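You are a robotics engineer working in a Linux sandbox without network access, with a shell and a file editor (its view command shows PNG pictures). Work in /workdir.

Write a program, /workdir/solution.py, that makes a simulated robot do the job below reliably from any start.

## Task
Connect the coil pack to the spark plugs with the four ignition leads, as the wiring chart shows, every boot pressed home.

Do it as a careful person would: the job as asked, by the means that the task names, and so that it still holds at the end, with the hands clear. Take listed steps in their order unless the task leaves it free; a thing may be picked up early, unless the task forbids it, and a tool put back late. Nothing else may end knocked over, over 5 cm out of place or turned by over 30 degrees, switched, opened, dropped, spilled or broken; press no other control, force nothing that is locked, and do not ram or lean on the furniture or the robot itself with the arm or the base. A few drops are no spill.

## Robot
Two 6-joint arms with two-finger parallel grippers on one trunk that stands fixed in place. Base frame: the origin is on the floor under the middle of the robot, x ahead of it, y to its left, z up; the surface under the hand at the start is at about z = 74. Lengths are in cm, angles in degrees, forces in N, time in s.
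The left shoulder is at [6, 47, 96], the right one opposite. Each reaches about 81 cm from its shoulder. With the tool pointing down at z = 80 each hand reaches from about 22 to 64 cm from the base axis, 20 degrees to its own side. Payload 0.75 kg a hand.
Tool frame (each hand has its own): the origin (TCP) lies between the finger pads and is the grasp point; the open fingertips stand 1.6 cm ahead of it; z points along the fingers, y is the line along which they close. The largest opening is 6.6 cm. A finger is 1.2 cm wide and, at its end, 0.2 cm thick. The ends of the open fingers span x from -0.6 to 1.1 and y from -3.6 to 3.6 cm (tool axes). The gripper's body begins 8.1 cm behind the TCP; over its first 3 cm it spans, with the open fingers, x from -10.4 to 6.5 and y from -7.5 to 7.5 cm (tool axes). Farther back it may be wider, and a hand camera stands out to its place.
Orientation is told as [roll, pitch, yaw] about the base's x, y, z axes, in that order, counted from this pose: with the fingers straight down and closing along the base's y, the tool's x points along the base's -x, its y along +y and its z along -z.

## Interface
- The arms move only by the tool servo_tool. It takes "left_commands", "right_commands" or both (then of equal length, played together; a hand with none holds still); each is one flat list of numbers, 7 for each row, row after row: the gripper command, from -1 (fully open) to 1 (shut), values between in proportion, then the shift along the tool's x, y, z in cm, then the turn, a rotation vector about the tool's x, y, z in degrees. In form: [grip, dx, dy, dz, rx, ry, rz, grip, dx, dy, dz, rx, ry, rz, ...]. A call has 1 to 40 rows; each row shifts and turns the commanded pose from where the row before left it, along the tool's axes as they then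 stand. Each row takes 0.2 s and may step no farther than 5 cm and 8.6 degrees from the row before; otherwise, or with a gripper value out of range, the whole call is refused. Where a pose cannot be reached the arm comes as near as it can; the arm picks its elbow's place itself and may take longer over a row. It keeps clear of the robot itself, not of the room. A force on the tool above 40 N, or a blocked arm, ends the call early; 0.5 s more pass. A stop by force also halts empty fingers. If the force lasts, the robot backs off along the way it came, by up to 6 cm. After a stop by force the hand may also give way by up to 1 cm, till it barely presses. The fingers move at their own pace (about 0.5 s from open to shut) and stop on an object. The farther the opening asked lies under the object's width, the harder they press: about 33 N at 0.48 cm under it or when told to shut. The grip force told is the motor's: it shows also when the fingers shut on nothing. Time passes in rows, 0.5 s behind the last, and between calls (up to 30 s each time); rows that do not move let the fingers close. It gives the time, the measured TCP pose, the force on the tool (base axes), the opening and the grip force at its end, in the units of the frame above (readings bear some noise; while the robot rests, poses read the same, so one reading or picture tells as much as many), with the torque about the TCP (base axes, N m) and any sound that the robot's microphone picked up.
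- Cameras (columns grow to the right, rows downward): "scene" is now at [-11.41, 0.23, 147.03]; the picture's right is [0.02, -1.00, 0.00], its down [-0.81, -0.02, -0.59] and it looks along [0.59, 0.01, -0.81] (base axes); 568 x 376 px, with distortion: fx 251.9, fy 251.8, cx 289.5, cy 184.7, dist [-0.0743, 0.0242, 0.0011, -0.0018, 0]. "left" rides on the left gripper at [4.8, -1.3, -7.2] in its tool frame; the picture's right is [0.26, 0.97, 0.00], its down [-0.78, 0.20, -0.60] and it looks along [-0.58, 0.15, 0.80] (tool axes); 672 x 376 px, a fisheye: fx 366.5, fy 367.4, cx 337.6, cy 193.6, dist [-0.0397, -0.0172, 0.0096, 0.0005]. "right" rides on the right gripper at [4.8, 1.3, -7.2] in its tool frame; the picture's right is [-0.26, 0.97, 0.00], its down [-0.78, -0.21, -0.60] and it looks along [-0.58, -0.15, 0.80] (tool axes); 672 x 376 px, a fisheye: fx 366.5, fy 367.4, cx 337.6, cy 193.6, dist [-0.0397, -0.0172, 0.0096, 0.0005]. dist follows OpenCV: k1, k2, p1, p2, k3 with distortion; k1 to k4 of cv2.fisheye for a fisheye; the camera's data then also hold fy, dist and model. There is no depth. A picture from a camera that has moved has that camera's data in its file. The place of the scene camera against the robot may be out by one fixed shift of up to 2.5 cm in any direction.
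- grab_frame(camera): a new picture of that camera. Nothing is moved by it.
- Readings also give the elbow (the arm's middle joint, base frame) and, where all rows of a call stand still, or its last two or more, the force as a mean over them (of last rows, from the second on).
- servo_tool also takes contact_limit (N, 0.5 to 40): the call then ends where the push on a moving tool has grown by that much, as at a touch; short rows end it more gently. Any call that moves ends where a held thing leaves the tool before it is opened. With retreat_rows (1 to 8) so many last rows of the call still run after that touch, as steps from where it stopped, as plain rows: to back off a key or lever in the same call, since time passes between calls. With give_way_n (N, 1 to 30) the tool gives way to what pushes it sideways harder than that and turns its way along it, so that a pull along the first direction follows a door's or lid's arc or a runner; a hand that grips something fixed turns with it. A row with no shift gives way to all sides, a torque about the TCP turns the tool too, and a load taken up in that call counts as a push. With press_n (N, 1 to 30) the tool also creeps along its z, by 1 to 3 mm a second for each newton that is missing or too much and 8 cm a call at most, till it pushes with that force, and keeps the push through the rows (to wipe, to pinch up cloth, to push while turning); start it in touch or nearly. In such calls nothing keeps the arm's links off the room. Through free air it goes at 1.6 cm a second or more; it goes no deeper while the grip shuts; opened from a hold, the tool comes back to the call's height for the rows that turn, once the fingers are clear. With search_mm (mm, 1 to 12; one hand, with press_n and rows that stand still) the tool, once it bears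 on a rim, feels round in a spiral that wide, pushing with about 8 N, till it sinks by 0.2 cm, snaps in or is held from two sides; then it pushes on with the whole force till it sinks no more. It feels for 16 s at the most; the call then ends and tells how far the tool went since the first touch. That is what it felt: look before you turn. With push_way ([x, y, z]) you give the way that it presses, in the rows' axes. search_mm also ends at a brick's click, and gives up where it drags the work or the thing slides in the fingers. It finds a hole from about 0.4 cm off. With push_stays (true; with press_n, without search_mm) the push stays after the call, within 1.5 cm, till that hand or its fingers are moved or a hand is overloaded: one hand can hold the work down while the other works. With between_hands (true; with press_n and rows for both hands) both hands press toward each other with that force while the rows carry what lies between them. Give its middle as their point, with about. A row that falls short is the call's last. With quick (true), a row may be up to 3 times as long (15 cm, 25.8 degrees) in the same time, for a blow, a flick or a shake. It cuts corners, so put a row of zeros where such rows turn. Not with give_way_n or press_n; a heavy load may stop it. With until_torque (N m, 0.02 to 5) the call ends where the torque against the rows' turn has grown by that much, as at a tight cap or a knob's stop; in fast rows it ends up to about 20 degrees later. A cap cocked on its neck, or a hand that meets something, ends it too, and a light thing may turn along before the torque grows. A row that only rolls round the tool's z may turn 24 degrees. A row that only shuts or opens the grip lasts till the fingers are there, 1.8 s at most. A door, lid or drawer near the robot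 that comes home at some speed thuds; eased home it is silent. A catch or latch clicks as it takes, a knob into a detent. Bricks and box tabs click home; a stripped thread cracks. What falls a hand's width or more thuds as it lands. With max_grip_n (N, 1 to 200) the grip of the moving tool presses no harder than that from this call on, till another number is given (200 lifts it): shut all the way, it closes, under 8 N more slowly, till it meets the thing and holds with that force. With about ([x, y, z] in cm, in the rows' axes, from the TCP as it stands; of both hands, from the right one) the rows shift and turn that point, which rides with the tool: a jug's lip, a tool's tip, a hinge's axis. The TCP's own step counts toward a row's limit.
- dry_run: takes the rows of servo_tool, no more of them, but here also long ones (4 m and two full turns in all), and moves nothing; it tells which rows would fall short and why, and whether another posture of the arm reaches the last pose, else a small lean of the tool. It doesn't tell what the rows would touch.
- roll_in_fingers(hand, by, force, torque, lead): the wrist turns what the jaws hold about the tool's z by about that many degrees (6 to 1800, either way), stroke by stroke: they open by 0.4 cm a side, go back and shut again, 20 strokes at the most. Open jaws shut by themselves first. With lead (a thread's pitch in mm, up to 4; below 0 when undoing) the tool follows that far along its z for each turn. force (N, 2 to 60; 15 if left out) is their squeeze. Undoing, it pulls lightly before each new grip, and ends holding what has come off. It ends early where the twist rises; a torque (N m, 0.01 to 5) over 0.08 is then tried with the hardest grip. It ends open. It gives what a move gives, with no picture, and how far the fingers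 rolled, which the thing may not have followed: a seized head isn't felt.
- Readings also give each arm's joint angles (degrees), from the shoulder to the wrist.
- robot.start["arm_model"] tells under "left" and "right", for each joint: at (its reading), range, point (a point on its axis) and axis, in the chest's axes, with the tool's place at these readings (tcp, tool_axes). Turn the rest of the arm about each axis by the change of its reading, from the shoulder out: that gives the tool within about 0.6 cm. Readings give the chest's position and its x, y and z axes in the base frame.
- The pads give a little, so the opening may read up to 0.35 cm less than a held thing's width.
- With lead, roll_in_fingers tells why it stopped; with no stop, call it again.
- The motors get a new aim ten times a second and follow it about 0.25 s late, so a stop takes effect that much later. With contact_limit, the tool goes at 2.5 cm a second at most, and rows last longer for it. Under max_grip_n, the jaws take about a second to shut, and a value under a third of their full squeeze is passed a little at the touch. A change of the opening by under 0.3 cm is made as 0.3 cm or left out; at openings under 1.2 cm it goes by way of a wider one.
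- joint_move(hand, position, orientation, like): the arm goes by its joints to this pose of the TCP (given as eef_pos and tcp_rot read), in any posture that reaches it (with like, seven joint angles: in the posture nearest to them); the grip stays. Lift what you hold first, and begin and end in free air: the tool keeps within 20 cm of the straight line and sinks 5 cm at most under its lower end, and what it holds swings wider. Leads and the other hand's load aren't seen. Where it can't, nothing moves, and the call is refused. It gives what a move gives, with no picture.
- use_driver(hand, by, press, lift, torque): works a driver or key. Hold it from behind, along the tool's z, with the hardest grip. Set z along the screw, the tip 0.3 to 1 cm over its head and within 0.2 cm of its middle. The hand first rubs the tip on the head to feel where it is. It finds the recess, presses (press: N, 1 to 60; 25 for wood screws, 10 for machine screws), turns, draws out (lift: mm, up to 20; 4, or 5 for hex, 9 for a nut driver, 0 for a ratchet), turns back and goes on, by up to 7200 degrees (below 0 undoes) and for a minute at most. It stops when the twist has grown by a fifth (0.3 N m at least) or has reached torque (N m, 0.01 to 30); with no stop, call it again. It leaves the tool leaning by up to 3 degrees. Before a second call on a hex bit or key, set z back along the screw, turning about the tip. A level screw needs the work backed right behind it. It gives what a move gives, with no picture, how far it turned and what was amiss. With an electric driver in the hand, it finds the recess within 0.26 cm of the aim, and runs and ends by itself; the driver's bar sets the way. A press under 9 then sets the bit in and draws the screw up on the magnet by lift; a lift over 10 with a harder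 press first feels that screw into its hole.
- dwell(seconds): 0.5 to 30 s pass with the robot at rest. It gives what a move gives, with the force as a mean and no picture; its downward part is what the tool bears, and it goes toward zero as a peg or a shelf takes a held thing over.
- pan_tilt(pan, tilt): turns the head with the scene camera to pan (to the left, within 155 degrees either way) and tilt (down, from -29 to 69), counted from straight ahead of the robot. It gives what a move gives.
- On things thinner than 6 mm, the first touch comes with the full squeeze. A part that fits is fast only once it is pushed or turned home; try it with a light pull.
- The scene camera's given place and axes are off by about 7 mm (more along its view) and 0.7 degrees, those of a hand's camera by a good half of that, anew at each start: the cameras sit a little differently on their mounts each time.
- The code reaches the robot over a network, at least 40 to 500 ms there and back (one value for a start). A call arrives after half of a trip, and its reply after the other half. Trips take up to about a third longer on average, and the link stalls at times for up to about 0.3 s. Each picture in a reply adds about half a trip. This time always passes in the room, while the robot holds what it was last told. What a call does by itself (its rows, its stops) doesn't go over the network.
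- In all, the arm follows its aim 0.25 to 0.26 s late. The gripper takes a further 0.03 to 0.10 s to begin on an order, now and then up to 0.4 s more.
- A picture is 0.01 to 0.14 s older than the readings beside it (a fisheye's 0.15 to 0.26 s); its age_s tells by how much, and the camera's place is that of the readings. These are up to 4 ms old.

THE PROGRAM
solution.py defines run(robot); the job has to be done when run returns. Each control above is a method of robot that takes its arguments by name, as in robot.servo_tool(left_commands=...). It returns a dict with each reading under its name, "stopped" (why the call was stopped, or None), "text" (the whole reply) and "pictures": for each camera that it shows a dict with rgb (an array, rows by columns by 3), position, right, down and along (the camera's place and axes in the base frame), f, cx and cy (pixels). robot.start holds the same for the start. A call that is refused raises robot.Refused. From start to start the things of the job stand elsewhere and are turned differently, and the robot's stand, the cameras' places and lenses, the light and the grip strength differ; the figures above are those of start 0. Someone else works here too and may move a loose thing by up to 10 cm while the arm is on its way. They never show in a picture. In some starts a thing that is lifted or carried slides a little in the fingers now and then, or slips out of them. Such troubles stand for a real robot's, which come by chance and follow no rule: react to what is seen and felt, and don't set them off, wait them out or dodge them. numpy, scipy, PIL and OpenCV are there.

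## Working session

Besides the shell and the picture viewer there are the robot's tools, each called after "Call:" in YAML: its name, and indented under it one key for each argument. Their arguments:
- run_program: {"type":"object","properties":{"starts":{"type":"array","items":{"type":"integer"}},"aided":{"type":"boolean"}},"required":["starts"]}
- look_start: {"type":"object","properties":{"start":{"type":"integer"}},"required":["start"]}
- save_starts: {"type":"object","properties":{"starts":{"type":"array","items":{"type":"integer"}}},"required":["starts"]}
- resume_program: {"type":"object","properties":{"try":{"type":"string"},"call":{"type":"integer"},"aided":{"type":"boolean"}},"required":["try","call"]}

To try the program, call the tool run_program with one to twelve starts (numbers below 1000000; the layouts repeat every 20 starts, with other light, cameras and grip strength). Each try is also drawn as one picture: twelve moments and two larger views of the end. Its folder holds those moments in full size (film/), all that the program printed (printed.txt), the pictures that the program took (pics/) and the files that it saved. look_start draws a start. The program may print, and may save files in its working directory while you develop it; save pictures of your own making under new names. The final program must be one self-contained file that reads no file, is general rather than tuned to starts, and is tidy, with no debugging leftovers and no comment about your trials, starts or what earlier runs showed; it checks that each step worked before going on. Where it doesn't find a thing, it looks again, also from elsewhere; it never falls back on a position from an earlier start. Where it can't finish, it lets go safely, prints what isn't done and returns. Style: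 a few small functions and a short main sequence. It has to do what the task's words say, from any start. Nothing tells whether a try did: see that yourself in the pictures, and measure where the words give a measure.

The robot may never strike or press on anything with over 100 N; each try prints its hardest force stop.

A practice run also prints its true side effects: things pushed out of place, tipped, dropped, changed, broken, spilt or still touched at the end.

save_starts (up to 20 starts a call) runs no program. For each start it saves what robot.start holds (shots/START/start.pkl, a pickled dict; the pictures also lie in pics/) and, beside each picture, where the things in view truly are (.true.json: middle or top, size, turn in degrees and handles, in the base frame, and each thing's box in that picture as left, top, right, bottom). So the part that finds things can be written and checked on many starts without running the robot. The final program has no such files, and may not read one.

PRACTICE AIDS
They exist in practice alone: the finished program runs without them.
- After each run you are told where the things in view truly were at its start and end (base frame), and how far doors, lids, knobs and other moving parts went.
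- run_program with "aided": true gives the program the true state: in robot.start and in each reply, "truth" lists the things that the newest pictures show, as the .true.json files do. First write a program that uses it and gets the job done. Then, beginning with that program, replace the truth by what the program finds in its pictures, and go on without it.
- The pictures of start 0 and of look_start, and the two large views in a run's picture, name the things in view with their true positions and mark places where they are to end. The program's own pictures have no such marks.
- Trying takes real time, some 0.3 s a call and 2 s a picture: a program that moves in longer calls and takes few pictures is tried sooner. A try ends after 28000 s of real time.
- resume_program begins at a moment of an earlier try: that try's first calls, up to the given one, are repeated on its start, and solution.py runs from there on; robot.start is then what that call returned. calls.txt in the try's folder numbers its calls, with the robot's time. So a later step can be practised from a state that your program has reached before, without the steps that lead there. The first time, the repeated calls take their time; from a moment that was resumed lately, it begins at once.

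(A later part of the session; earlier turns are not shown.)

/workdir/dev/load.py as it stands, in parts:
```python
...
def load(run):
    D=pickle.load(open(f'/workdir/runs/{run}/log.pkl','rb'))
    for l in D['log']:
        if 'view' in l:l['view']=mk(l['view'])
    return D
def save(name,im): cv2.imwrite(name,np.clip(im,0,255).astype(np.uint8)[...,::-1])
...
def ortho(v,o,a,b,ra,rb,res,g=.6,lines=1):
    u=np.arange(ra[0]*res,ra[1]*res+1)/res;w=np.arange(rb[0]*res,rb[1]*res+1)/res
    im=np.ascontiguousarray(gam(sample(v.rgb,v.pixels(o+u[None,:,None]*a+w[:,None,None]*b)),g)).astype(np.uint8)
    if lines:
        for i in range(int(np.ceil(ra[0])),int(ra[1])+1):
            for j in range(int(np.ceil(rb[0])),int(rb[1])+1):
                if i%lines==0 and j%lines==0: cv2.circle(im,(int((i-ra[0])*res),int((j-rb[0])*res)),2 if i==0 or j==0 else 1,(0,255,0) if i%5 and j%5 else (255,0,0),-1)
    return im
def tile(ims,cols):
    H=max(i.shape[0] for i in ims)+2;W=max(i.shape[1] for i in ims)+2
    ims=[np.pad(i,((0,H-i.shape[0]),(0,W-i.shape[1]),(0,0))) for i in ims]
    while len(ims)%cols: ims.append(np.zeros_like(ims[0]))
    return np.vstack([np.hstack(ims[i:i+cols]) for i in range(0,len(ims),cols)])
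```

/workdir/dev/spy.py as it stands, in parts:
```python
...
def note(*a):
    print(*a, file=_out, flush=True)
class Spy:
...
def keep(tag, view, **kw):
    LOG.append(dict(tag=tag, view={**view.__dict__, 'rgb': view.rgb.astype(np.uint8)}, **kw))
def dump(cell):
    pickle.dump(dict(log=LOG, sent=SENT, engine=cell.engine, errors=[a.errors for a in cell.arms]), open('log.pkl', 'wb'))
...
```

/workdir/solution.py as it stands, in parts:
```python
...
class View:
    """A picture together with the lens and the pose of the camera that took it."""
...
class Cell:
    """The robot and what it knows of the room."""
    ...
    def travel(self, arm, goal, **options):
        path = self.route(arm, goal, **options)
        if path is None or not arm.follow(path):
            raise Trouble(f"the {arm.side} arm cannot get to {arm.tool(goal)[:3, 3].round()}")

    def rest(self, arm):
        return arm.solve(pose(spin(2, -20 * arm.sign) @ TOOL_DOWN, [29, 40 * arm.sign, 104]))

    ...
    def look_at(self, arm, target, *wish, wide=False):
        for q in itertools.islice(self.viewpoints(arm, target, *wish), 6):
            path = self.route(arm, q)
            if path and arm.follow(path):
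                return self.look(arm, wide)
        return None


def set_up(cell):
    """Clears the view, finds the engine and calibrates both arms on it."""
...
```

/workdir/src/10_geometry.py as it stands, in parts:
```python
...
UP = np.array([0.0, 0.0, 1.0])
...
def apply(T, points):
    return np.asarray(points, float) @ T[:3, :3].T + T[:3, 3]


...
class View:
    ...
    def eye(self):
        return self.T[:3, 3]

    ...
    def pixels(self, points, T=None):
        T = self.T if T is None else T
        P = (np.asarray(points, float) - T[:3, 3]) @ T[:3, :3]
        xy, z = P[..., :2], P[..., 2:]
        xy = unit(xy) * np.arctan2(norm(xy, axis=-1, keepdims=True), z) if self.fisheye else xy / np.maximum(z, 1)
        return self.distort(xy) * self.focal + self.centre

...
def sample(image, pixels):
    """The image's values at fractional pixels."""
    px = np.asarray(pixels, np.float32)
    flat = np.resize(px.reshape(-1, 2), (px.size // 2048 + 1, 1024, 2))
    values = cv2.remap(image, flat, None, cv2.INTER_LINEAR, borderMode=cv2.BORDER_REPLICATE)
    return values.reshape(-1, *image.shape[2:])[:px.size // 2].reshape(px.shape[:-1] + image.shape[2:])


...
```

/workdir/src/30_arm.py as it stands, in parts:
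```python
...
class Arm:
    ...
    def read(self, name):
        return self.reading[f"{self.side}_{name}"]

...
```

```bash
cd /workdir; cat > dev/exp9.py <<'EOF'
def run(robot):
    robot=Spy(robot);cell=Cell(robot)
    try:
        set_up(cell)
        keep('scene',View(robot.grab_frame(camera='scene')['pictures']['scene']),truth=robot.truth)
        things=robot.truth
        for arm in cell.arms:
            leads=[t for t in things if 'lead' in t['name'] and t['centre'][1]*arm.sign>0]
            c=np.mean([t['centre'] for t in leads],0)-[3,0,0]
            for az,el,dist,roll in((0,80,30,0),(0,50,30,0),(-70,55,28,0),(60,55,28,0),(-90,85,26,0)):
                v=cell.look_at(arm,c,az*arm.sign,el,dist,roll)
                if v: keep('survey',v,side=arm.side,T=arm.T,truth=robot.truth)
                else: note('no view',arm.side,az,el)
            v=cell.look_at(arm,c+[7,0,0],-20*arm.sign,70,18,0)
            if v: keep('close',v,side=arm.side,T=arm.T,truth=robot.truth)
            cell.travel(arm,cell.rest(arm))
        keep('scene',View(robot.grab_frame(camera='scene')['pictures']['scene']),truth=robot.truth)
    except Exception: note(traceback.format_exc())
    dump(cell)
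EOF
cat src/[1-4]*.py dev/spy.py dev/aid.py dev/exp9.py > solution.py
```

```text
(no output)
```

Call:
run_program:
  starts: [0,6,9,11,14,15,17,18,19,4,8,13]
  aided: true

```text
start 0: the program ran to its end; ended at 162 s after 88 calls; force stops 0; side effects: none; picture: runs/016_start0/film.png
truly, at the start (base frame, cm): blue ignition lead middle [43.3, 34.2, 74.8]; long black boot middle [32.2, 41.9, 75.3], turned -114.0 degrees; short grey boot middle [31.6, 36.1, 74.9], turned -112.0 degrees; blue ignition lead middle [42.9, 29.5, 74.8]; long black boot middle [29.6, 31.4, 75.3], turned -87.0 degrees; short grey boot middle [31.4, 26.8, 74.8], turned -88.0 degrees; blue ignition lead middle [43.0, -22.0, 74.6]; long black boot middle [29.5, -23.5, 75.3], turned -74.0 degrees; short grey boot middle [32.7, -27.6, 74.8], turned -74.0 degrees; blue ignition lead middle [35.9, -32.2, 74.6]; long black boot middle [22.7, -29.2, 75.3], turned -93.0 degrees; short grey boot middle [24.4, -34.1, 74.8], turned -93.0 degrees; wiring chart middle [62.4, -4.7, 87.3], turned -92.0 degrees
truly, at the end (base frame, cm): blue ignition lead middle [43.3, 34.2, 74.8]; long black boot middle [32.2, 41.9, 75.3], turned -114.0 degrees; short grey boot middle [31.6, 36.1, 74.9], turned -112.0 degrees; blue ignition lead middle [42.9, 29.5, 74.8]; long black boot middle [29.6, 31.4, 75.3], turned -87.0 degrees; short grey boot middle [31.4, 26.8, 74.8], turned -88.0 degrees; blue ignition lead middle [43.0, -22.0, 74.6]; long black boot middle [29.5, -23.5, 75.3], turned -74.0 degrees; short grey boot middle [32.7, -27.6, 74.8], turned -74.0 degrees; blue ignition lead middle [35.9, -32.2, 74.6]; long black boot middle [22.7, -29.2, 75.3], turned -93.0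 degrees; short grey boot middle [24.4, -34.1, 74.8], turned -93.0 degrees

start 6: the program ran to its end; ended at 167 s after 88 calls; force stops 0; side effects: none; picture: runs/016_start6/film.png
truly, at the start (base frame, cm): blue ignition lead middle [41.4, 31.1, 74.6]; long black boot middle [27.9, 30.8, 75.3], turned -78.0 degrees; short grey boot middle [30.7, 26.5, 74.8], turned -79.0 degrees; blue ignition lead middle [46.0, 19.4, 74.6]; long black boot middle [32.8, 22.2, 75.3], turned -91.0 degrees; short grey boot middle [34.5, 17.3, 74.8], turned -92.0 degrees; blue ignition lead middle [37.7, -32.8, 75.0]; long black boot middle [25.0, -27.9, 75.2], turned -101.0 degrees; short grey boot middle [26.2, -32.1, 74.9], turned -106.0 degrees; blue ignition lead middle [42.1, -38.0, 74.8]; long black boot middle [31.0, -45.7, 75.3], turned -46.0 degrees; short grey boot middle [35.4, -47.4, 74.8], turned -48.0 degrees; wiring chart middle [67.7, 3.9, 87.3], turned -83.0 degrees
truly, at the end (base frame, cm): blue ignition lead middle [41.4, 31.1, 74.6]; long black boot middle [27.9, 30.8, 75.3], turned -78.0 degrees; short grey boot middle [30.7, 26.5, 74.8], turned -79.0 degrees; blue ignition lead middle [46.0, 19.4, 74.6]; long black boot middle [32.8, 22.2, 75.3], turned -91.0 degrees; short grey boot middle [34.5, 17.3, 74.8], turned -92.0 degrees; blue ignition lead middle [37.7, -32.8, 75.0]; long black boot middle [25.0, -27.9, 75.2], turned -101.0 degrees; short grey boot middle [26.2, -32.1, 74.9], turned -106.0 degrees; blue ignition lead middle [42.1, -38.0, 74.8]; long black boot middle [31.0, -45.7, 75.3], turned -46.0 degrees; short grey boot middle [35.4, -47.4, 74.8], turned -48.0 degrees

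start 9: the program ran to its end; ended at 177 s after 88 calls; force stops 0; side effects: none; picture: runs/016_start9/film.png
truly, at the start (base frame, cm): blue ignition lead middle [52.2, 29.9, 74.6]; long black boot middle [40.9, 37.4, 75.3], turned -114.0 degrees; short grey boot middle [40.7, 32.3, 74.8], turned -114.0 degrees; blue ignition lead middle [60.6, 21.9, 74.6]; long black boot middle [47.0, 21.4, 75.3], turned -77.0 degrees; short grey boot middle [49.9, 17.1, 74.8], turned -78.0 degrees; blue ignition lead middle [58.2, -30.3, 74.6]; long black boot middle [44.6, -30.3, 75.3], turned -80.0 degrees; short grey boot middle [47.3, -34.7, 74.8], turned -80.0 degrees; blue ignition lead middle [53.4, -39.4, 74.6]; long black boot middle [39.9, -38.6, 75.3], turned -84.0 degrees; short grey boot middle [42.3, -43.1, 74.8], turned -84.0 degrees
truly, at the end (base frame, cm): blue ignition lead middle [52.2, 29.9, 74.6]; long black boot middle [40.9, 37.4, 75.3], turned -114.0 degrees; short grey boot middle [40.7, 32.3, 74.8], turned -114.0 degrees; blue ignition lead middle [60.6, 21.9, 74.6]; long black boot middle [47.0, 21.4, 75.3], turned -77.0 degrees; short grey boot middle [49.9, 17.1, 74.8], turned -78.0 degrees; blue ignition lead middle [58.2, -30.3, 74.6]; long black boot middle [44.6, -30.3, 75.3], turned -80.0 degrees; short grey boot middle [47.3, -34.7, 74.8], turned -80.0 degrees; blue ignition lead middle [53.4, -39.4, 74.6]; long black boot middle [39.9, -38.6, 75.3], turned -84.0 degrees; short grey boot middle [42.3, -43.1, 74.8], turned -84.0 degrees

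start 11: the program ran to its end; ended at 179 s after 88 calls; force stops 0; side effects: none; picture: runs/016_start11/film.png
truly, at the start (base frame, cm): blue ignition lead middle [52.4, 25.8, 74.6]; long black boot middle [40.3, 31.9, 75.3], turned -107.0 degrees; short grey boot middle [40.8, 26.8, 74.8], turned -107.0 degrees; blue ignition lead middle [39.3, 21.8, 74.6]; long black boot middle [25.7, 21.0, 75.3], turned -74.0 degrees; short grey boot middle [28.8, 16.9, 74.8], turned -74.0 degrees; blue ignition lead middle [53.6, -37.7, 74.6]; long black boot middle [42.4, -29.9, 75.3], turned -114.0 degrees; short grey boot middle [42.1, -35.3, 75.1], turned -114.0 degrees; blue ignition lead middle [42.5, -36.5, 74.6]; long black boot middle [29.3, -39.5, 75.3], turned -67.0 degrees; short grey boot middle [32.9, -43.2, 74.8], turned -67.0 degrees
truly, at the end (base frame, cm): blue ignition lead middle [52.4, 25.8, 74.6]; long black boot middle [40.3, 31.9, 75.3], turned -107.0 degrees; short grey boot middle [40.8, 26.8, 74.8], turned -107.0 degrees; blue ignition lead middle [39.3, 21.8, 74.6]; long black boot middle [25.7, 21.0, 75.3], turned -74.0 degrees; short grey boot middle [28.8, 16.9, 74.8], turned -74.0 degrees; blue ignition lead middle [53.6, -37.7, 74.6]; long black boot middle [42.4, -29.9, 75.3], turned -114.0 degrees; short grey boot middle [42.1, -35.3, 75.1], turned -114.0 degrees; blue ignition lead middle [42.5, -36.5, 74.6]; long black boot middle [29.3, -39.5, 75.3], turned -67.0 degrees; short grey boot middle [32.9, -43.2, 74.8], turned -67.0 degrees

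start 14: the program ran to its end; ended at 182 s after 88 calls; force stops 0; side effects: none; picture: runs/016_start14/film.png
truly, at the start (base frame, cm): blue ignition lead middle [34.9, 29.1, 74.6]; long black boot middle [25.2, 38.6, 75.3], turned -124.0 degrees; short grey boot middle [24.1, 33.5, 74.8], turned -124.0 degrees; blue ignition lead middle [34.4, 20.9, 74.7]; long black boot middle [22.8, 26.9, 75.3], turned -116.0 degrees; short grey boot middle [22.5, 21.8, 74.8], turned -116.0 degrees; blue ignition lead middle [37.1, -22.0, 74.6]; long black boot middle [23.6, -21.2, 75.3], turned -83.0 degrees; short grey boot middle [26.1, -25.7, 74.8], turned -83.0 degrees; blue ignition lead middle [39.1, -31.9, 74.6]; long black boot middle [25.5, -31.5, 75.3], turned -81.0 degrees; short grey boot middle [28.1, -36.0, 74.8], turned -82.0 degrees; wiring chart middle [65.8, -10.9, 87.3], turned -94.0 degrees
truly, at the end (base frame, cm): blue ignition lead middle [34.9, 29.1, 74.6]; long black boot middle [25.2, 38.6, 75.3], turned -124.0 degrees; short grey boot middle [24.1, 33.5, 74.8], turned -124.0 degrees; blue ignition lead middle [34.4, 20.9, 74.7]; long black boot middle [22.8, 26.9, 75.3], turned -116.0 degrees; short grey boot middle [22.5, 21.8, 74.8], turned -116.0 degrees; blue ignition lead middle [37.1, -22.0, 74.6]; long black boot middle [23.6, -21.2, 75.3], turned -83.0 degrees; short grey boot middle [26.1, -25.7, 74.8], turned -83.0 degrees; blue ignition lead middle [39.1, -31.9, 74.6]; long black boot middle [25.5, -31.5, 75.3], turned -81.0 degrees; short grey boot middle [28.1, -36.0, 74.8], turned -82.0 degrees

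start 15: the program ran to its end; ended at 165 s after 88 calls; force stops 0; side effects: none; picture: runs/016_start15/film.png
truly, at the start (base frame, cm): blue ignition lead middle [45.7, 38.1, 74.6]; long black boot middle [32.8, 42.4, 75.3], turned -98.0 degrees; short grey boot middle [34.0, 37.4, 74.8], turned -98.0 degrees; blue ignition lead middle [39.5, 21.5, 74.5]; long black boot middle [28.3, 28.4, 75.3], turned -118.0 degrees; short grey boot middle [27.7, 23.3, 74.8], turned -118.0 degrees; blue ignition lead middle [55.5, -20.5, 74.6]; long black boot middle [42.0, -22.4, 75.3], turned -70.0 degrees; short grey boot middle [45.4, -26.2, 74.8], turned -70.0 degrees; blue ignition lead middle [46.9, -29.9, 74.6]; long black boot middle [34.1, -34.7, 75.3], turned -56.0 degrees; short grey boot middle [38.3, -37.6, 74.8], turned -56.0 degrees
truly, at the end (base frame, cm): blue ignition lead middle [45.7, 38.1, 74.6]; long black boot middle [32.8, 42.4, 75.3], turned -98.0 degrees; short grey boot middle [34.0, 37.4, 74.8], turned -98.0 degrees; blue ignition lead middle [39.5, 21.5, 74.5]; long black boot middle [28.3, 28.4, 75.3], turned -118.0 degrees; short grey boot middle [27.7, 23.3, 74.8], turned -118.0 degrees; blue ignition lead middle [55.5, -20.5, 74.6]; long black boot middle [42.0, -22.4, 75.3], turned -70.0 degrees; short grey boot middle [45.4, -26.2, 74.8], turned -70.0 degrees; blue ignition lead middle [46.9, -29.9, 74.6]; long black boot middle [34.1, -34.7, 75.3], turned -56.0 degrees; short grey boot middle [38.3, -37.6, 74.8], turned -56.0 degrees

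start 17: the program ran to its end; ended at 174 s after 88 calls; force stops 0; side effects: none; picture: runs/016_start17/film.png
truly, at the start (base frame, cm): blue ignition lead middle [57.1, 37.3, 75.1]; long black boot middle [43.8, 39.5, 75.3], turned 70.0 degrees; short grey boot middle [46.7, 42.6, 75.0], turned 75.0 degrees; blue ignition lead middle [55.8, 30.9, 74.6]; long black boot middle [43.0, 25.9, 75.3], turned -58.0 degrees; short grey boot middle [47.8, 22.2, 74.8], turned -56.0 degrees; blue ignition lead middle [43.8, -26.7, 74.6]; long black boot middle [30.6, -23.5, 75.3], turned -94.0 degrees; short grey boot middle [32.2, -28.4, 74.8], turned -94.0 degrees; blue ignition lead middle [56.5, -32.1, 74.6]; long black boot middle [43.1, -34.2, 75.3], turned -71.0 degrees; short grey boot middle [46.4, -38.1, 74.8], turned -71.0 degrees
truly, at the end (base frame, cm): blue ignition lead middle [57.1, 37.3, 75.1]; long black boot middle [43.8, 39.5, 75.3], turned 70.0 degrees; short grey boot middle [46.7, 42.6, 75.0], turned 75.0 degrees; blue ignition lead middle [55.8, 30.9, 74.6]; long black boot middle [43.0, 25.9, 75.3], turned -58.0 degrees; short grey boot middle [47.8, 22.2, 74.8], turned -56.0 degrees; blue ignition lead middle [43.8, -26.7, 74.6]; long black boot middle [30.6, -23.5, 75.3], turned -94.0 degrees; short grey boot middle [32.2, -28.4, 74.8], turned -94.0 degrees; blue ignition lead middle [56.5, -32.1, 74.6]; long black boot middle [43.1, -34.2, 75.3], turned -71.0 degrees; short grey boot middle [46.4, -38.1, 74.8], turned -71.0 degrees

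start 18: the program ran to its end; ended at 196 s after 88 calls; force stops 0; side effects: none; picture: runs/016_start18/film.png
truly, at the start (base frame, cm): blue ignition lead middle [49.3, 40.8, 74.6]; long black boot middle [36.1, 37.3, 75.3], turned -65.0 degrees; short grey boot middle [39.9, 33.8, 74.8], turned -65.0 degrees; blue ignition lead middle [39.0, 20.4, 74.6]; long black boot middle [25.7, 23.3, 75.3], turned -92.0 degrees; short grey boot middle [27.4, 18.4, 74.8], turned -92.0 degrees; blue ignition lead middle [41.6, -30.0, 74.6]; long black boot middle [28.9, -25.6, 75.3], turned -98.0 degrees; short grey boot middle [29.7, -30.6, 74.8], turned -100.0 degrees; blue ignition lead middle [49.7, -35.6, 75.1]; long black boot middle [37.2, -40.2, 75.3], turned 104.0 degrees; short grey boot middle [41.0, -42.2, 74.9], turned 136.0 degrees; wiring chart middle [72.0, 1.5, 87.3], turned -88.0 degrees
truly, at the end (base frame, cm): blue ignition lead middle [49.3, 40.8, 74.6]; long black boot middle [36.1, 37.3, 75.3], turned -65.0 degrees; short grey boot middle [39.9, 33.8, 74.8], turned -65.0 degrees; blue ignition lead middle [39.0, 20.4, 74.6]; long black boot middle [25.7, 23.3, 75.3], turned -92.0 degrees; short grey boot middle [27.4, 18.4, 74.8], turned -92.0 degrees; blue ignition lead middle [41.6, -30.0, 74.6]; long black boot middle [28.9, -25.6, 75.3], turned -98.0 degrees; short grey boot middle [29.7, -30.6, 74.8], turned -100.0 degrees; blue ignition lead middle [49.7, -35.6, 75.1]; long black boot middle [37.2, -40.2, 75.3], turned 104.0 degrees; short grey boot middle [41.0, -42.2, 74.9], turned 136.0 degrees

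start 19: the program ran to its end; ended at 174 s after 88 calls; force stops 0; side effects: none; picture: runs/016_start19/film.png
truly, at the start (base frame, cm): blue ignition lead middle [33.6, 38.1, 74.5]; long black boot middle [21.7, 44.0, 75.3], turned -112.0 degrees; short grey boot middle [21.7, 38.8, 74.8], turned -111.0 degrees; blue ignition lead middle [40.4, 26.8, 74.5]; long black boot middle [30.0, 34.7, 75.3], turned -125.0 degrees; short grey boot middle [28.8, 29.6, 74.8], turned -125.0 degrees; blue ignition lead middle [49.6, -16.6, 74.6]; long black boot middle [36.3, -20.2, 75.3], turned -54.0 degrees; short grey boot middle [40.6, -23.0, 74.8], turned -54.0 degrees; blue ignition lead middle [35.7, -26.7, 74.6]; long black boot middle [22.1, -25.2, 75.3], turned -81.0 degrees; short grey boot middle [24.7, -29.6, 74.8], turned -81.0 degrees; wiring chart middle [62.1, 7.9, 87.3], turned -89.0 degrees
truly, at the end (base frame, cm): blue ignition lead middle [33.6, 38.1, 74.5]; long black boot middle [21.7, 44.0, 75.3], turned -112.0 degrees; short grey boot middle [21.7, 38.8, 74.8], turned -111.0 degrees; blue ignition lead middle [40.4, 26.8, 74.5]; long black boot middle [30.0, 34.7, 75.3], turned -125.0 degrees; short grey boot middle [28.8, 29.6, 74.8], turned -125.0 degrees; blue ignition lead middle [49.6, -16.6, 74.6]; long black boot middle [36.3, -20.2, 75.3], turned -54.0 degrees; short grey boot middle [40.6, -23.0, 74.8], turned -54.0 degrees; blue ignition lead middle [35.7, -26.7, 74.6]; long black boot middle [22.1, -25.2, 75.3], turned -81.0 degrees; short grey boot middle [24.7, -29.6, 74.8], turned -81.0 degrees

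start 4: the program ran to its end; ended at 198 s after 88 calls; force stops 0; side effects: none; picture: runs/016_start4/film.png
truly, at the start (base frame, cm): blue ignition lead middle [57.9, 30.0, 74.6]; long black boot middle [44.9, 33.8, 75.3], turned -96.0 degrees; short grey boot middle [46.3, 28.8, 74.8], turned -96.0 degrees; blue ignition lead middle [59.2, 18.0, 74.6]; long black boot middle [45.9, 20.8, 75.3], turned -92.0 degrees; short grey boot middle [47.6, 16.0, 74.8], turned -92.0 degrees; blue ignition lead middle [57.4, -31.1, 74.8]; long black boot middle [44.3, -27.9, 75.3], turned -94.0 degrees; short grey boot middle [45.8, -32.8, 74.8], turned -93.0 degrees; blue ignition lead middle [45.3, -45.7, 74.6]; long black boot middle [32.3, -42.1, 75.3], turned -95.0 degrees; short grey boot middle [33.7, -47.0, 74.8], turned -95.0 degrees
truly, at the end (base frame, cm): blue ignition lead middle [57.9, 30.0, 74.6]; long black boot middle [44.9, 33.8, 75.3], turned -96.0 degrees; short grey boot middle [46.3, 28.8, 74.8], turned -96.0 degrees; blue ignition lead middle [59.2, 18.0, 74.6]; long black boot middle [45.9, 20.8, 75.3], turned -92.0 degrees; short grey boot middle [47.6, 16.0, 74.8], turned -92.0 degrees; blue ignition lead middle [57.4, -31.1, 74.8]; long black boot middle [44.3, -27.9, 75.3], turned -94.0 degrees; short grey boot middle [45.8, -32.8, 74.8], turned -93.0 degrees; blue ignition lead middle [45.3, -45.7, 74.6]; long black boot middle [32.3, -42.1, 75.3], turned -95.0 degrees; short grey boot middle [33.7, -47.0, 74.8], turned -95.0 degrees

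start 8: the program ran to its end; ended at 190 s after 88 calls; force stops 0; side effects: none; picture: runs/016_start8/film.png
truly, at the start (base frame, cm): blue ignition lead middle [39.5, 50.8, 74.6]; long black boot middle [27.2, 45.0, 75.3], turned -55.0 degrees; short grey boot middle [31.5, 42.2, 74.8], turned -55.0 degrees; blue ignition lead middle [47.3, 26.5, 74.6]; long black boot middle [34.5, 30.8, 75.3], turned -98.0 degrees; short grey boot middle [35.5, 25.7, 74.8], turned -99.0 degrees; blue ignition lead middle [41.9, -21.4, 74.6]; long black boot middle [28.7, -18.1, 75.3], turned -94.0 degrees; short grey boot middle [30.3, -23.0, 74.8], turned -94.0 degrees; blue ignition lead middle [36.3, -40.0, 74.6]; long black boot middle [25.7, -31.5, 75.3], turned -119.0 degrees; short grey boot middle [25.1, -36.6, 74.8], turned -119.0 degrees; wiring chart middle [69.7, 9.9, 87.3], turned -91.0 degrees
truly, at the end (base frame, cm): blue ignition lead middle [39.5, 50.8, 74.6]; long black boot middle [27.2, 45.0, 75.3], turned -55.0 degrees; short grey boot middle [31.5, 42.2, 74.8], turned -55.0 degrees; blue ignition lead middle [47.3, 26.5, 74.6]; long black boot middle [34.5, 30.8, 75.3], turned -98.0 degrees; short grey boot middle [35.5, 25.7, 74.8], turned -99.0 degrees; blue ignition lead middle [41.9, -21.4, 74.6]; long black boot middle [28.7, -18.1, 75.3], turned -94.0 degrees; short grey boot middle [30.3, -23.0, 74.8], turned -94.0 degrees; blue ignition lead middle [36.3, -40.0, 74.6]; long black boot middle [25.7, -31.5, 75.3], turned -119.0 degrees; short grey boot middle [25.1, -36.6, 74.8], turned -119.0 degrees

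start 13: the program ran to its end; ended at 173 s after 88 calls; force stops 0; side effects: none; picture: runs/016_start13/film.png
truly, at the start (base frame, cm): blue ignition lead middle [54.7, 50.9, 74.6]; long black boot middle [41.5, 47.7, 75.3], turned -66.0 degrees; short grey boot middle [45.1, 44.1, 74.8], turned -67.0 degrees; blue ignition lead middle [56.5, 29.2, 74.8]; long black boot middle [43.2, 31.1, 75.3], turned -86.0 degrees; short grey boot middle [45.0, 26.4, 74.8], turned -88.0 degrees; blue ignition lead middle [43.3, -21.7, 74.6]; long black boot middle [29.9, -19.6, 75.3], turned -89.0 degrees; short grey boot middle [31.9, -24.4, 74.8], turned -89.0 degrees; blue ignition lead middle [56.0, -36.8, 74.6]; long black boot middle [44.5, -29.7, 75.3], turned -111.0 degrees; short grey boot middle [44.5, -34.9, 74.8], turned -112.0 degrees; wiring chart middle [69.9, 8.8, 87.4], turned -90.0 degrees
truly, at the end (base frame, cm): blue ignition lead middle [54.7, 50.9, 74.6]; long black boot middle [41.5, 47.7, 75.3], turned -66.0 degrees; short grey boot middle [45.1, 44.1, 74.8], turned -67.0 degrees; blue ignition lead middle [56.5, 29.2, 74.8]; long black boot middle [43.2, 31.1, 75.3], turned -86.0 degrees; short grey boot middle [45.0, 26.4, 74.8], turned -88.0 degrees; blue ignition lead middle [43.3, -21.7, 74.6]; long black boot middle [29.9, -19.6, 75.3], turned -89.0 degrees; short grey boot middle [31.9, -24.4, 74.8], turned -89.0 degrees; blue ignition lead middle [56.0, -36.8, 74.6]; long black boot middle [44.5, -29.7, 75.3], turned -111.0 degrees; short grey boot middle [44.5, -34.9, 74.8], turned -112.0 degrees
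```

```bash
cd /workdir; tail -n 5 runs/016*/notes.txt | cut -c1-200
```

```text
==> runs/016_start0/notes.txt <==

==> runs/016_start11/notes.txt <==

==> runs/016_start13/notes.txt <==

==> runs/016_start14/notes.txt <==

==> runs/016_start15/notes.txt <==

==> runs/016_start17/notes.txt <==

==> runs/016_start18/notes.txt <==

==> runs/016_start19/notes.txt <==

==> runs/016_start4/notes.txt <==

==> runs/016_start6/notes.txt <==

==> runs/016_start8/notes.txt <==

==> runs/016_start9/notes.txt <==
```

```bash
cd /workdir; cat > tmp/k.py <<'EOF'
exec(open('/workdir/dev/load.py').read())
ims=[]
for s,side in ((0,'left'),(6,'right'),(11,'right'),(14,'left'),(17,'left'),(18,'right')):
    D=load(f'016_start{s}')
    ls=[l for l in D['log'] if l.get('side')==side]
    leads=[t for t in D['log'][0]['truth'] if 'lead' in t['name'] and (t['centre'][1]>0)==(side=='left')]
    c=np.mean([t['centre'] for t in leads],0)
    for l in (ls[2],ls[5]):
        im=ortho(l['view'],np.array([c[0],c[1],74.6]),np.array([0,-1,0]),np.array([-1,0,0]),(-9,9),(-11,13),25,g=.8,lines=0)
        cv2.putText(im,str(s),(5,20),0,.7,(255,0,0),2);ims.append(im)
save('tmp/b.png',tile(ims,4))
EOF
python3 tmp/k.py
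```

```text
(no output)
```

View /workdir/tmp/b.png

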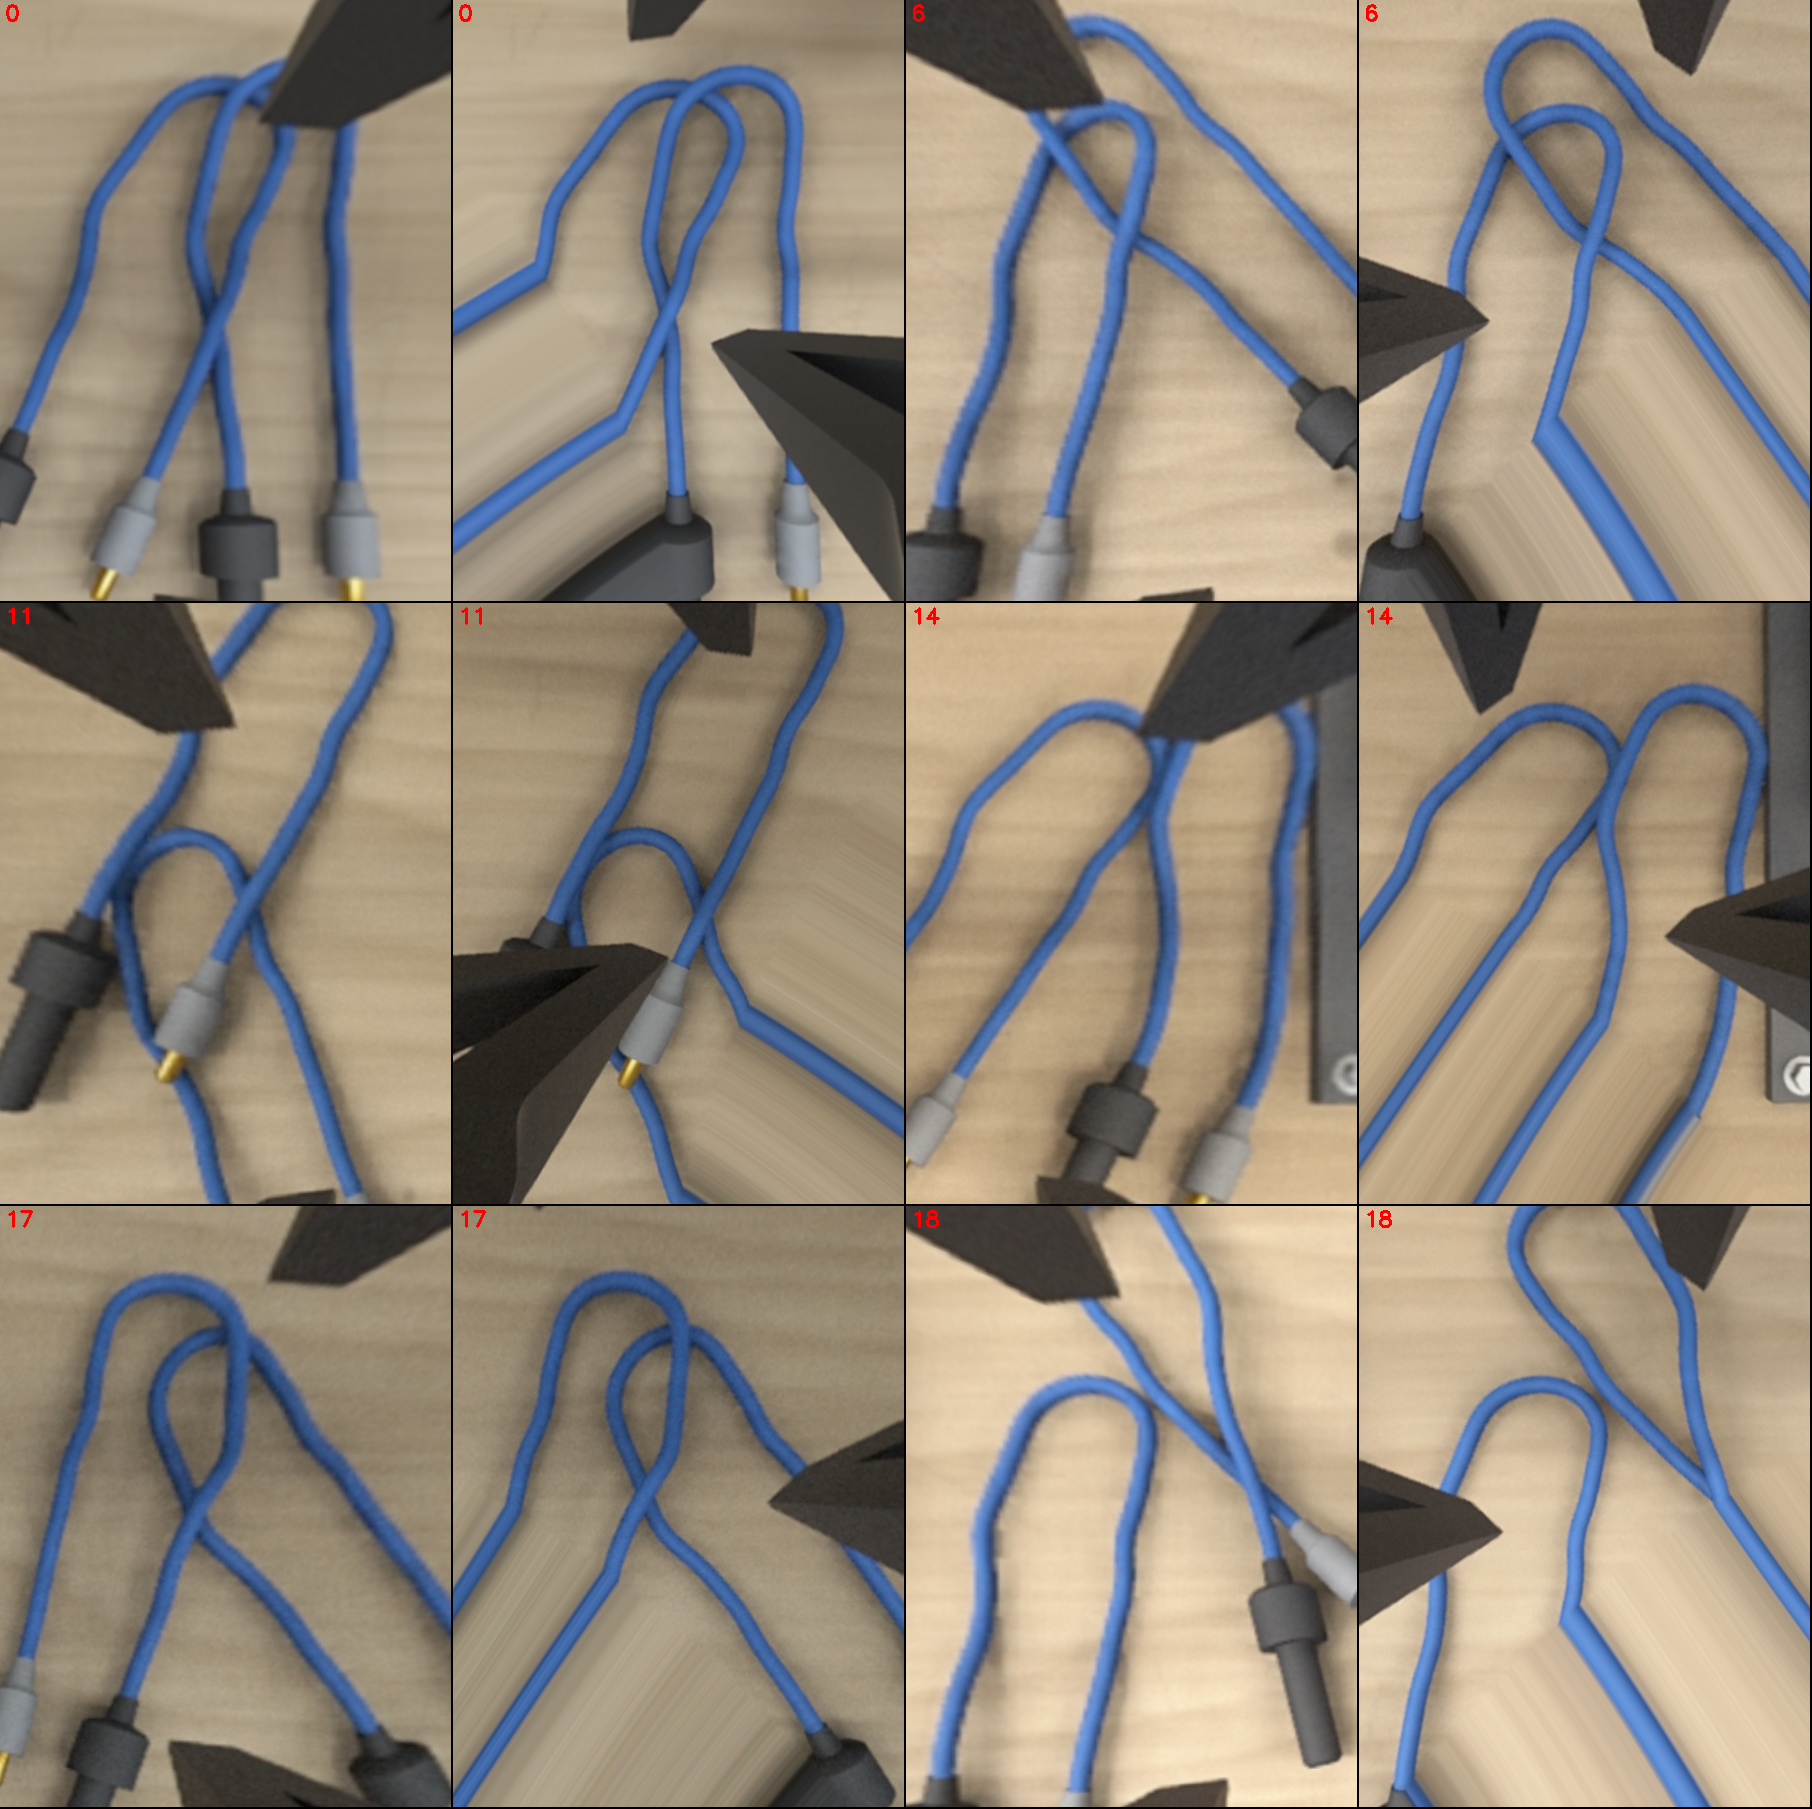

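```bash
cd /workdir; cat >> dev/load.py <<'EOF'
def tboots(truth):
    out=[]
    for t in truth:
        if 'boot' in t['name']:
            a,b=np.radians([t['yaw']+90,t['tilt']]);d=-np.array([np.cos(a)*np.sin(b),np.sin(a)*np.sin(b),np.cos(b)])
            if abs(t['tilt']-90)<20 and d[0]>0: d=d*[-1,-1,1]
            out.append(('black' if 'black' in t['name'] else 'grey',np.array(t['centre']),d))
    return out
S16=[0,6,9,11,14,15,17,18,19,4,8,13]
EOF
cat > tmp/k.py <<'EOF'
exec(open('/workdir/dev/load.py').read())
np.set_printoptions(precision=0)
for s in S16:
    D=load(f'016_start{s}');E=D['engine']
    for side in('left','right'):
        ls=[l for l in D['log'] if l.get('side')==side]
        C={k:[] for k in('black','grey','brass','wood','blue','plate','red')}
        for l in ls[:5]:
            v=l['view']
            def add(k,p):
                px=v.pixels(p)
                if (px>3).all() and (px<v.size-3).all(): C[k].append(sample(v.rgb,px[None])[0])
            for k,c,d in tboots(D['log'][0]['truth']):
                if (c[1]>0)!=(side=='left'):continue
                add(k,c-d*(2.3 if k=='black' else .7))
                add('wood',c+np.cross(d,UP)*9)
            add('plate',apply(E,[-14,13*np.sign(v.eye[1]),.5]));add('red',apply(E,[0,13*np.sign(v.eye[1]),7.5]))
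            r,g,b=v.rgb.transpose(2,0,1);m=cv2.erode(((b-r)>.3*(b+r+20)).astype(np.uint8),np.ones((3,3)))>0
            C['blue'].append(np.median(v.rgb[m],0))
            m=cv2.erode(((r-b)>.4*(b+r+20)).astype(np.uint8)&(g>.62*r),np.ones((2,2)))>0
            if m.any():C['brass'].append(np.median(v.rgb[m],0))
        print(s,side[0],*[f'{k} {np.median(c,0)}' for k,c in C.items() if c])
EOF
python3 tmp/k.py; python3 - <<'EOF'
exec(open('/workdir/dev/load.py').read())
D=load('016_start19')
save('/workdir/tmp/a.png',tile([l['view'].rgb for l in D['log'] if l.get('side')],3))
EOF
```

```text
0 l black [54. 56. 59.] grey [123. 129. 137.] brass [144. 115.  41.] wood [143. 134. 117.] blue [ 44.  77. 142.] plate [ 97. 102. 108.] red [141.  58.  51.]
0 r black [45. 47. 49.] grey [114. 120. 125.] brass [118.  94.  33.] wood [152. 138. 117.] blue [ 41.  75. 138.] plate [64. 66. 68.] red [132.  53.  46.]
6 l black [54. 56. 60.] grey [124. 132. 140.] brass [139. 115.  42.] wood [124. 115.  97.] blue [ 41.  76. 140.] plate [ 97. 103. 109.] red [131.  54.  47.]
6 r black [56. 56. 56.] grey [120. 120. 119.] brass [124.  90.  28.] wood [193. 170. 139.] blue [ 52.  89. 158.] plate [80. 78. 80.] red [168.  65.  57.]
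9 l black [64. 67. 71.] grey [126. 134. 142.] brass [121.  92.  28.] wood [193. 176. 156.] blue [ 52.  96. 176.] plate [101. 106. 116.] red [93. 53. 49.]
9 r black [61. 66. 71.] grey [113. 121. 131.] brass [152. 124.  50.] wood [147. 147. 144.] blue [ 47.  89. 168.] plate [124. 130. 138.] red [97. 57. 55.]
11 l black [45. 44. 45.] grey [126. 129. 134.] brass [131. 100.  35.] wood [187. 165. 132.] blue [ 46.  80. 143.] plate [73. 72. 72.] red [141.  55.  47.]
11 r black [49. 48. 48.] grey [107. 109. 107.] brass [132. 100.  34.] wood [55. 57. 57.] blue [ 44.  76. 132.] plate [115. 114. 110.] red [145.  58.  49.]
14 l black [54. 51. 48.] grey [133. 129. 122.] brass [116.  88.  26.] wood [149. 124.  93.] blue [ 48.  79. 136.] plate [91. 89. 88.] red [39. 37. 40.]
14 r black [55. 53. 51.] grey [131. 126. 124.] brass [146. 112.  39.] wood [160. 135. 105.] blue [ 48.  80. 142.] plate [80. 77. 77.] red [158.  59.  51.]
15 l black [51. 54. 55.] grey [121. 125. 130.] brass [146. 116.  40.] wood [157. 141. 114.] blue [ 46.  82. 150.] plate [78. 79. 81.] red [146.  60.  53.]
15 r black [66. 67. 69.] grey [134. 138. 146.] brass [159. 129.  49.] wood [135. 131. 126.] blue [ 52.  90. 162.] plate [128. 130. 133.] red [150.  69.  61.]
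17 l black [50. 52. 52.] grey [103. 107. 111.] brass [123.  96.  32.] wood [149. 132. 106.] blue [ 40.  70. 128.] plate [83. 89. 91.] red [27. 25. 22.]
17 r black [47. 47. 47.] grey [108. 114. 114.] brass [143. 115.  43.] wood [144. 126.  99.] blue [ 42.  77. 138.] plate [100. 102. 101.] red [127.  47.  40.]
18 l black [76. 74. 71.] grey [160. 157. 153.] brass [150. 111.  38.] wood [210. 178. 140.] blue [ 63. 105. 178.] plate [56. 51. 49.] red [196.  76.  64.]
18 r black [73. 71. 71.] grey [153. 153. 154.] brass [137.  98.  32.] wood [177. 171. 148.] blue [ 58.  98. 171.] plate [107. 103. 101.] red [187.  76.  66.]
19 l black [54. 54. 52.] grey [112. 115. 113.] brass [110.  84.  27.] wood [156. 138. 108.] blue [ 41.  73. 128.] plate [53. 52. 50.] red [123.  46.  39.]
19 r black [57. 59. 57.] grey [113. 118. 117.] brass [99. 77. 24.] wood [124. 128. 108.] blue [ 42.  74. 127.] plate [136. 138. 131.] red [158.  75.  63.]
4 l black [68. 68. 66.] grey [141. 142. 141.] brass [130.  98.  34.] wood [201. 183. 150.] blue [ 57. 101. 171.] plate [113. 117. 118.] red [184.  68.  56.]
4 r black [58. 58. 57.] grey [144. 147. 145.] brass [118.  91.  32.] wood [50. 43. 34.] blue [ 51.  87. 150.] plate [134. 133. 130.] red [180.  77.  64.]
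8 l black [67. 62. 57.] grey [118. 114. 110.] brass [124.  88.  29.] wood [204. 176. 137.] blue [ 54.  88. 152.] plate [106. 105. 105.] red [102.  54.  50.]
8 r black [63. 58. 52.] grey [168. 160. 152.] brass [144. 107.  35.] wood [166. 142. 123.] blue [ 58.  98. 163.] plate [46. 40. 34.] red [187.  84.  69.]
13 l black [54. 55. 57.] grey [114. 118. 119.] brass [110.  82.  20.] wood [168. 148. 119.] blue [ 37.  69. 125.] plate [88. 91. 93.] red [28. 25. 22.]
13 r black [62. 60. 61.] grey [138. 137. 140.] brass [121.  86.  28.] wood [185. 159. 126.] blue [ 55.  93. 162.] plate [126. 125. 124.] red [109.  58.  54.]
```

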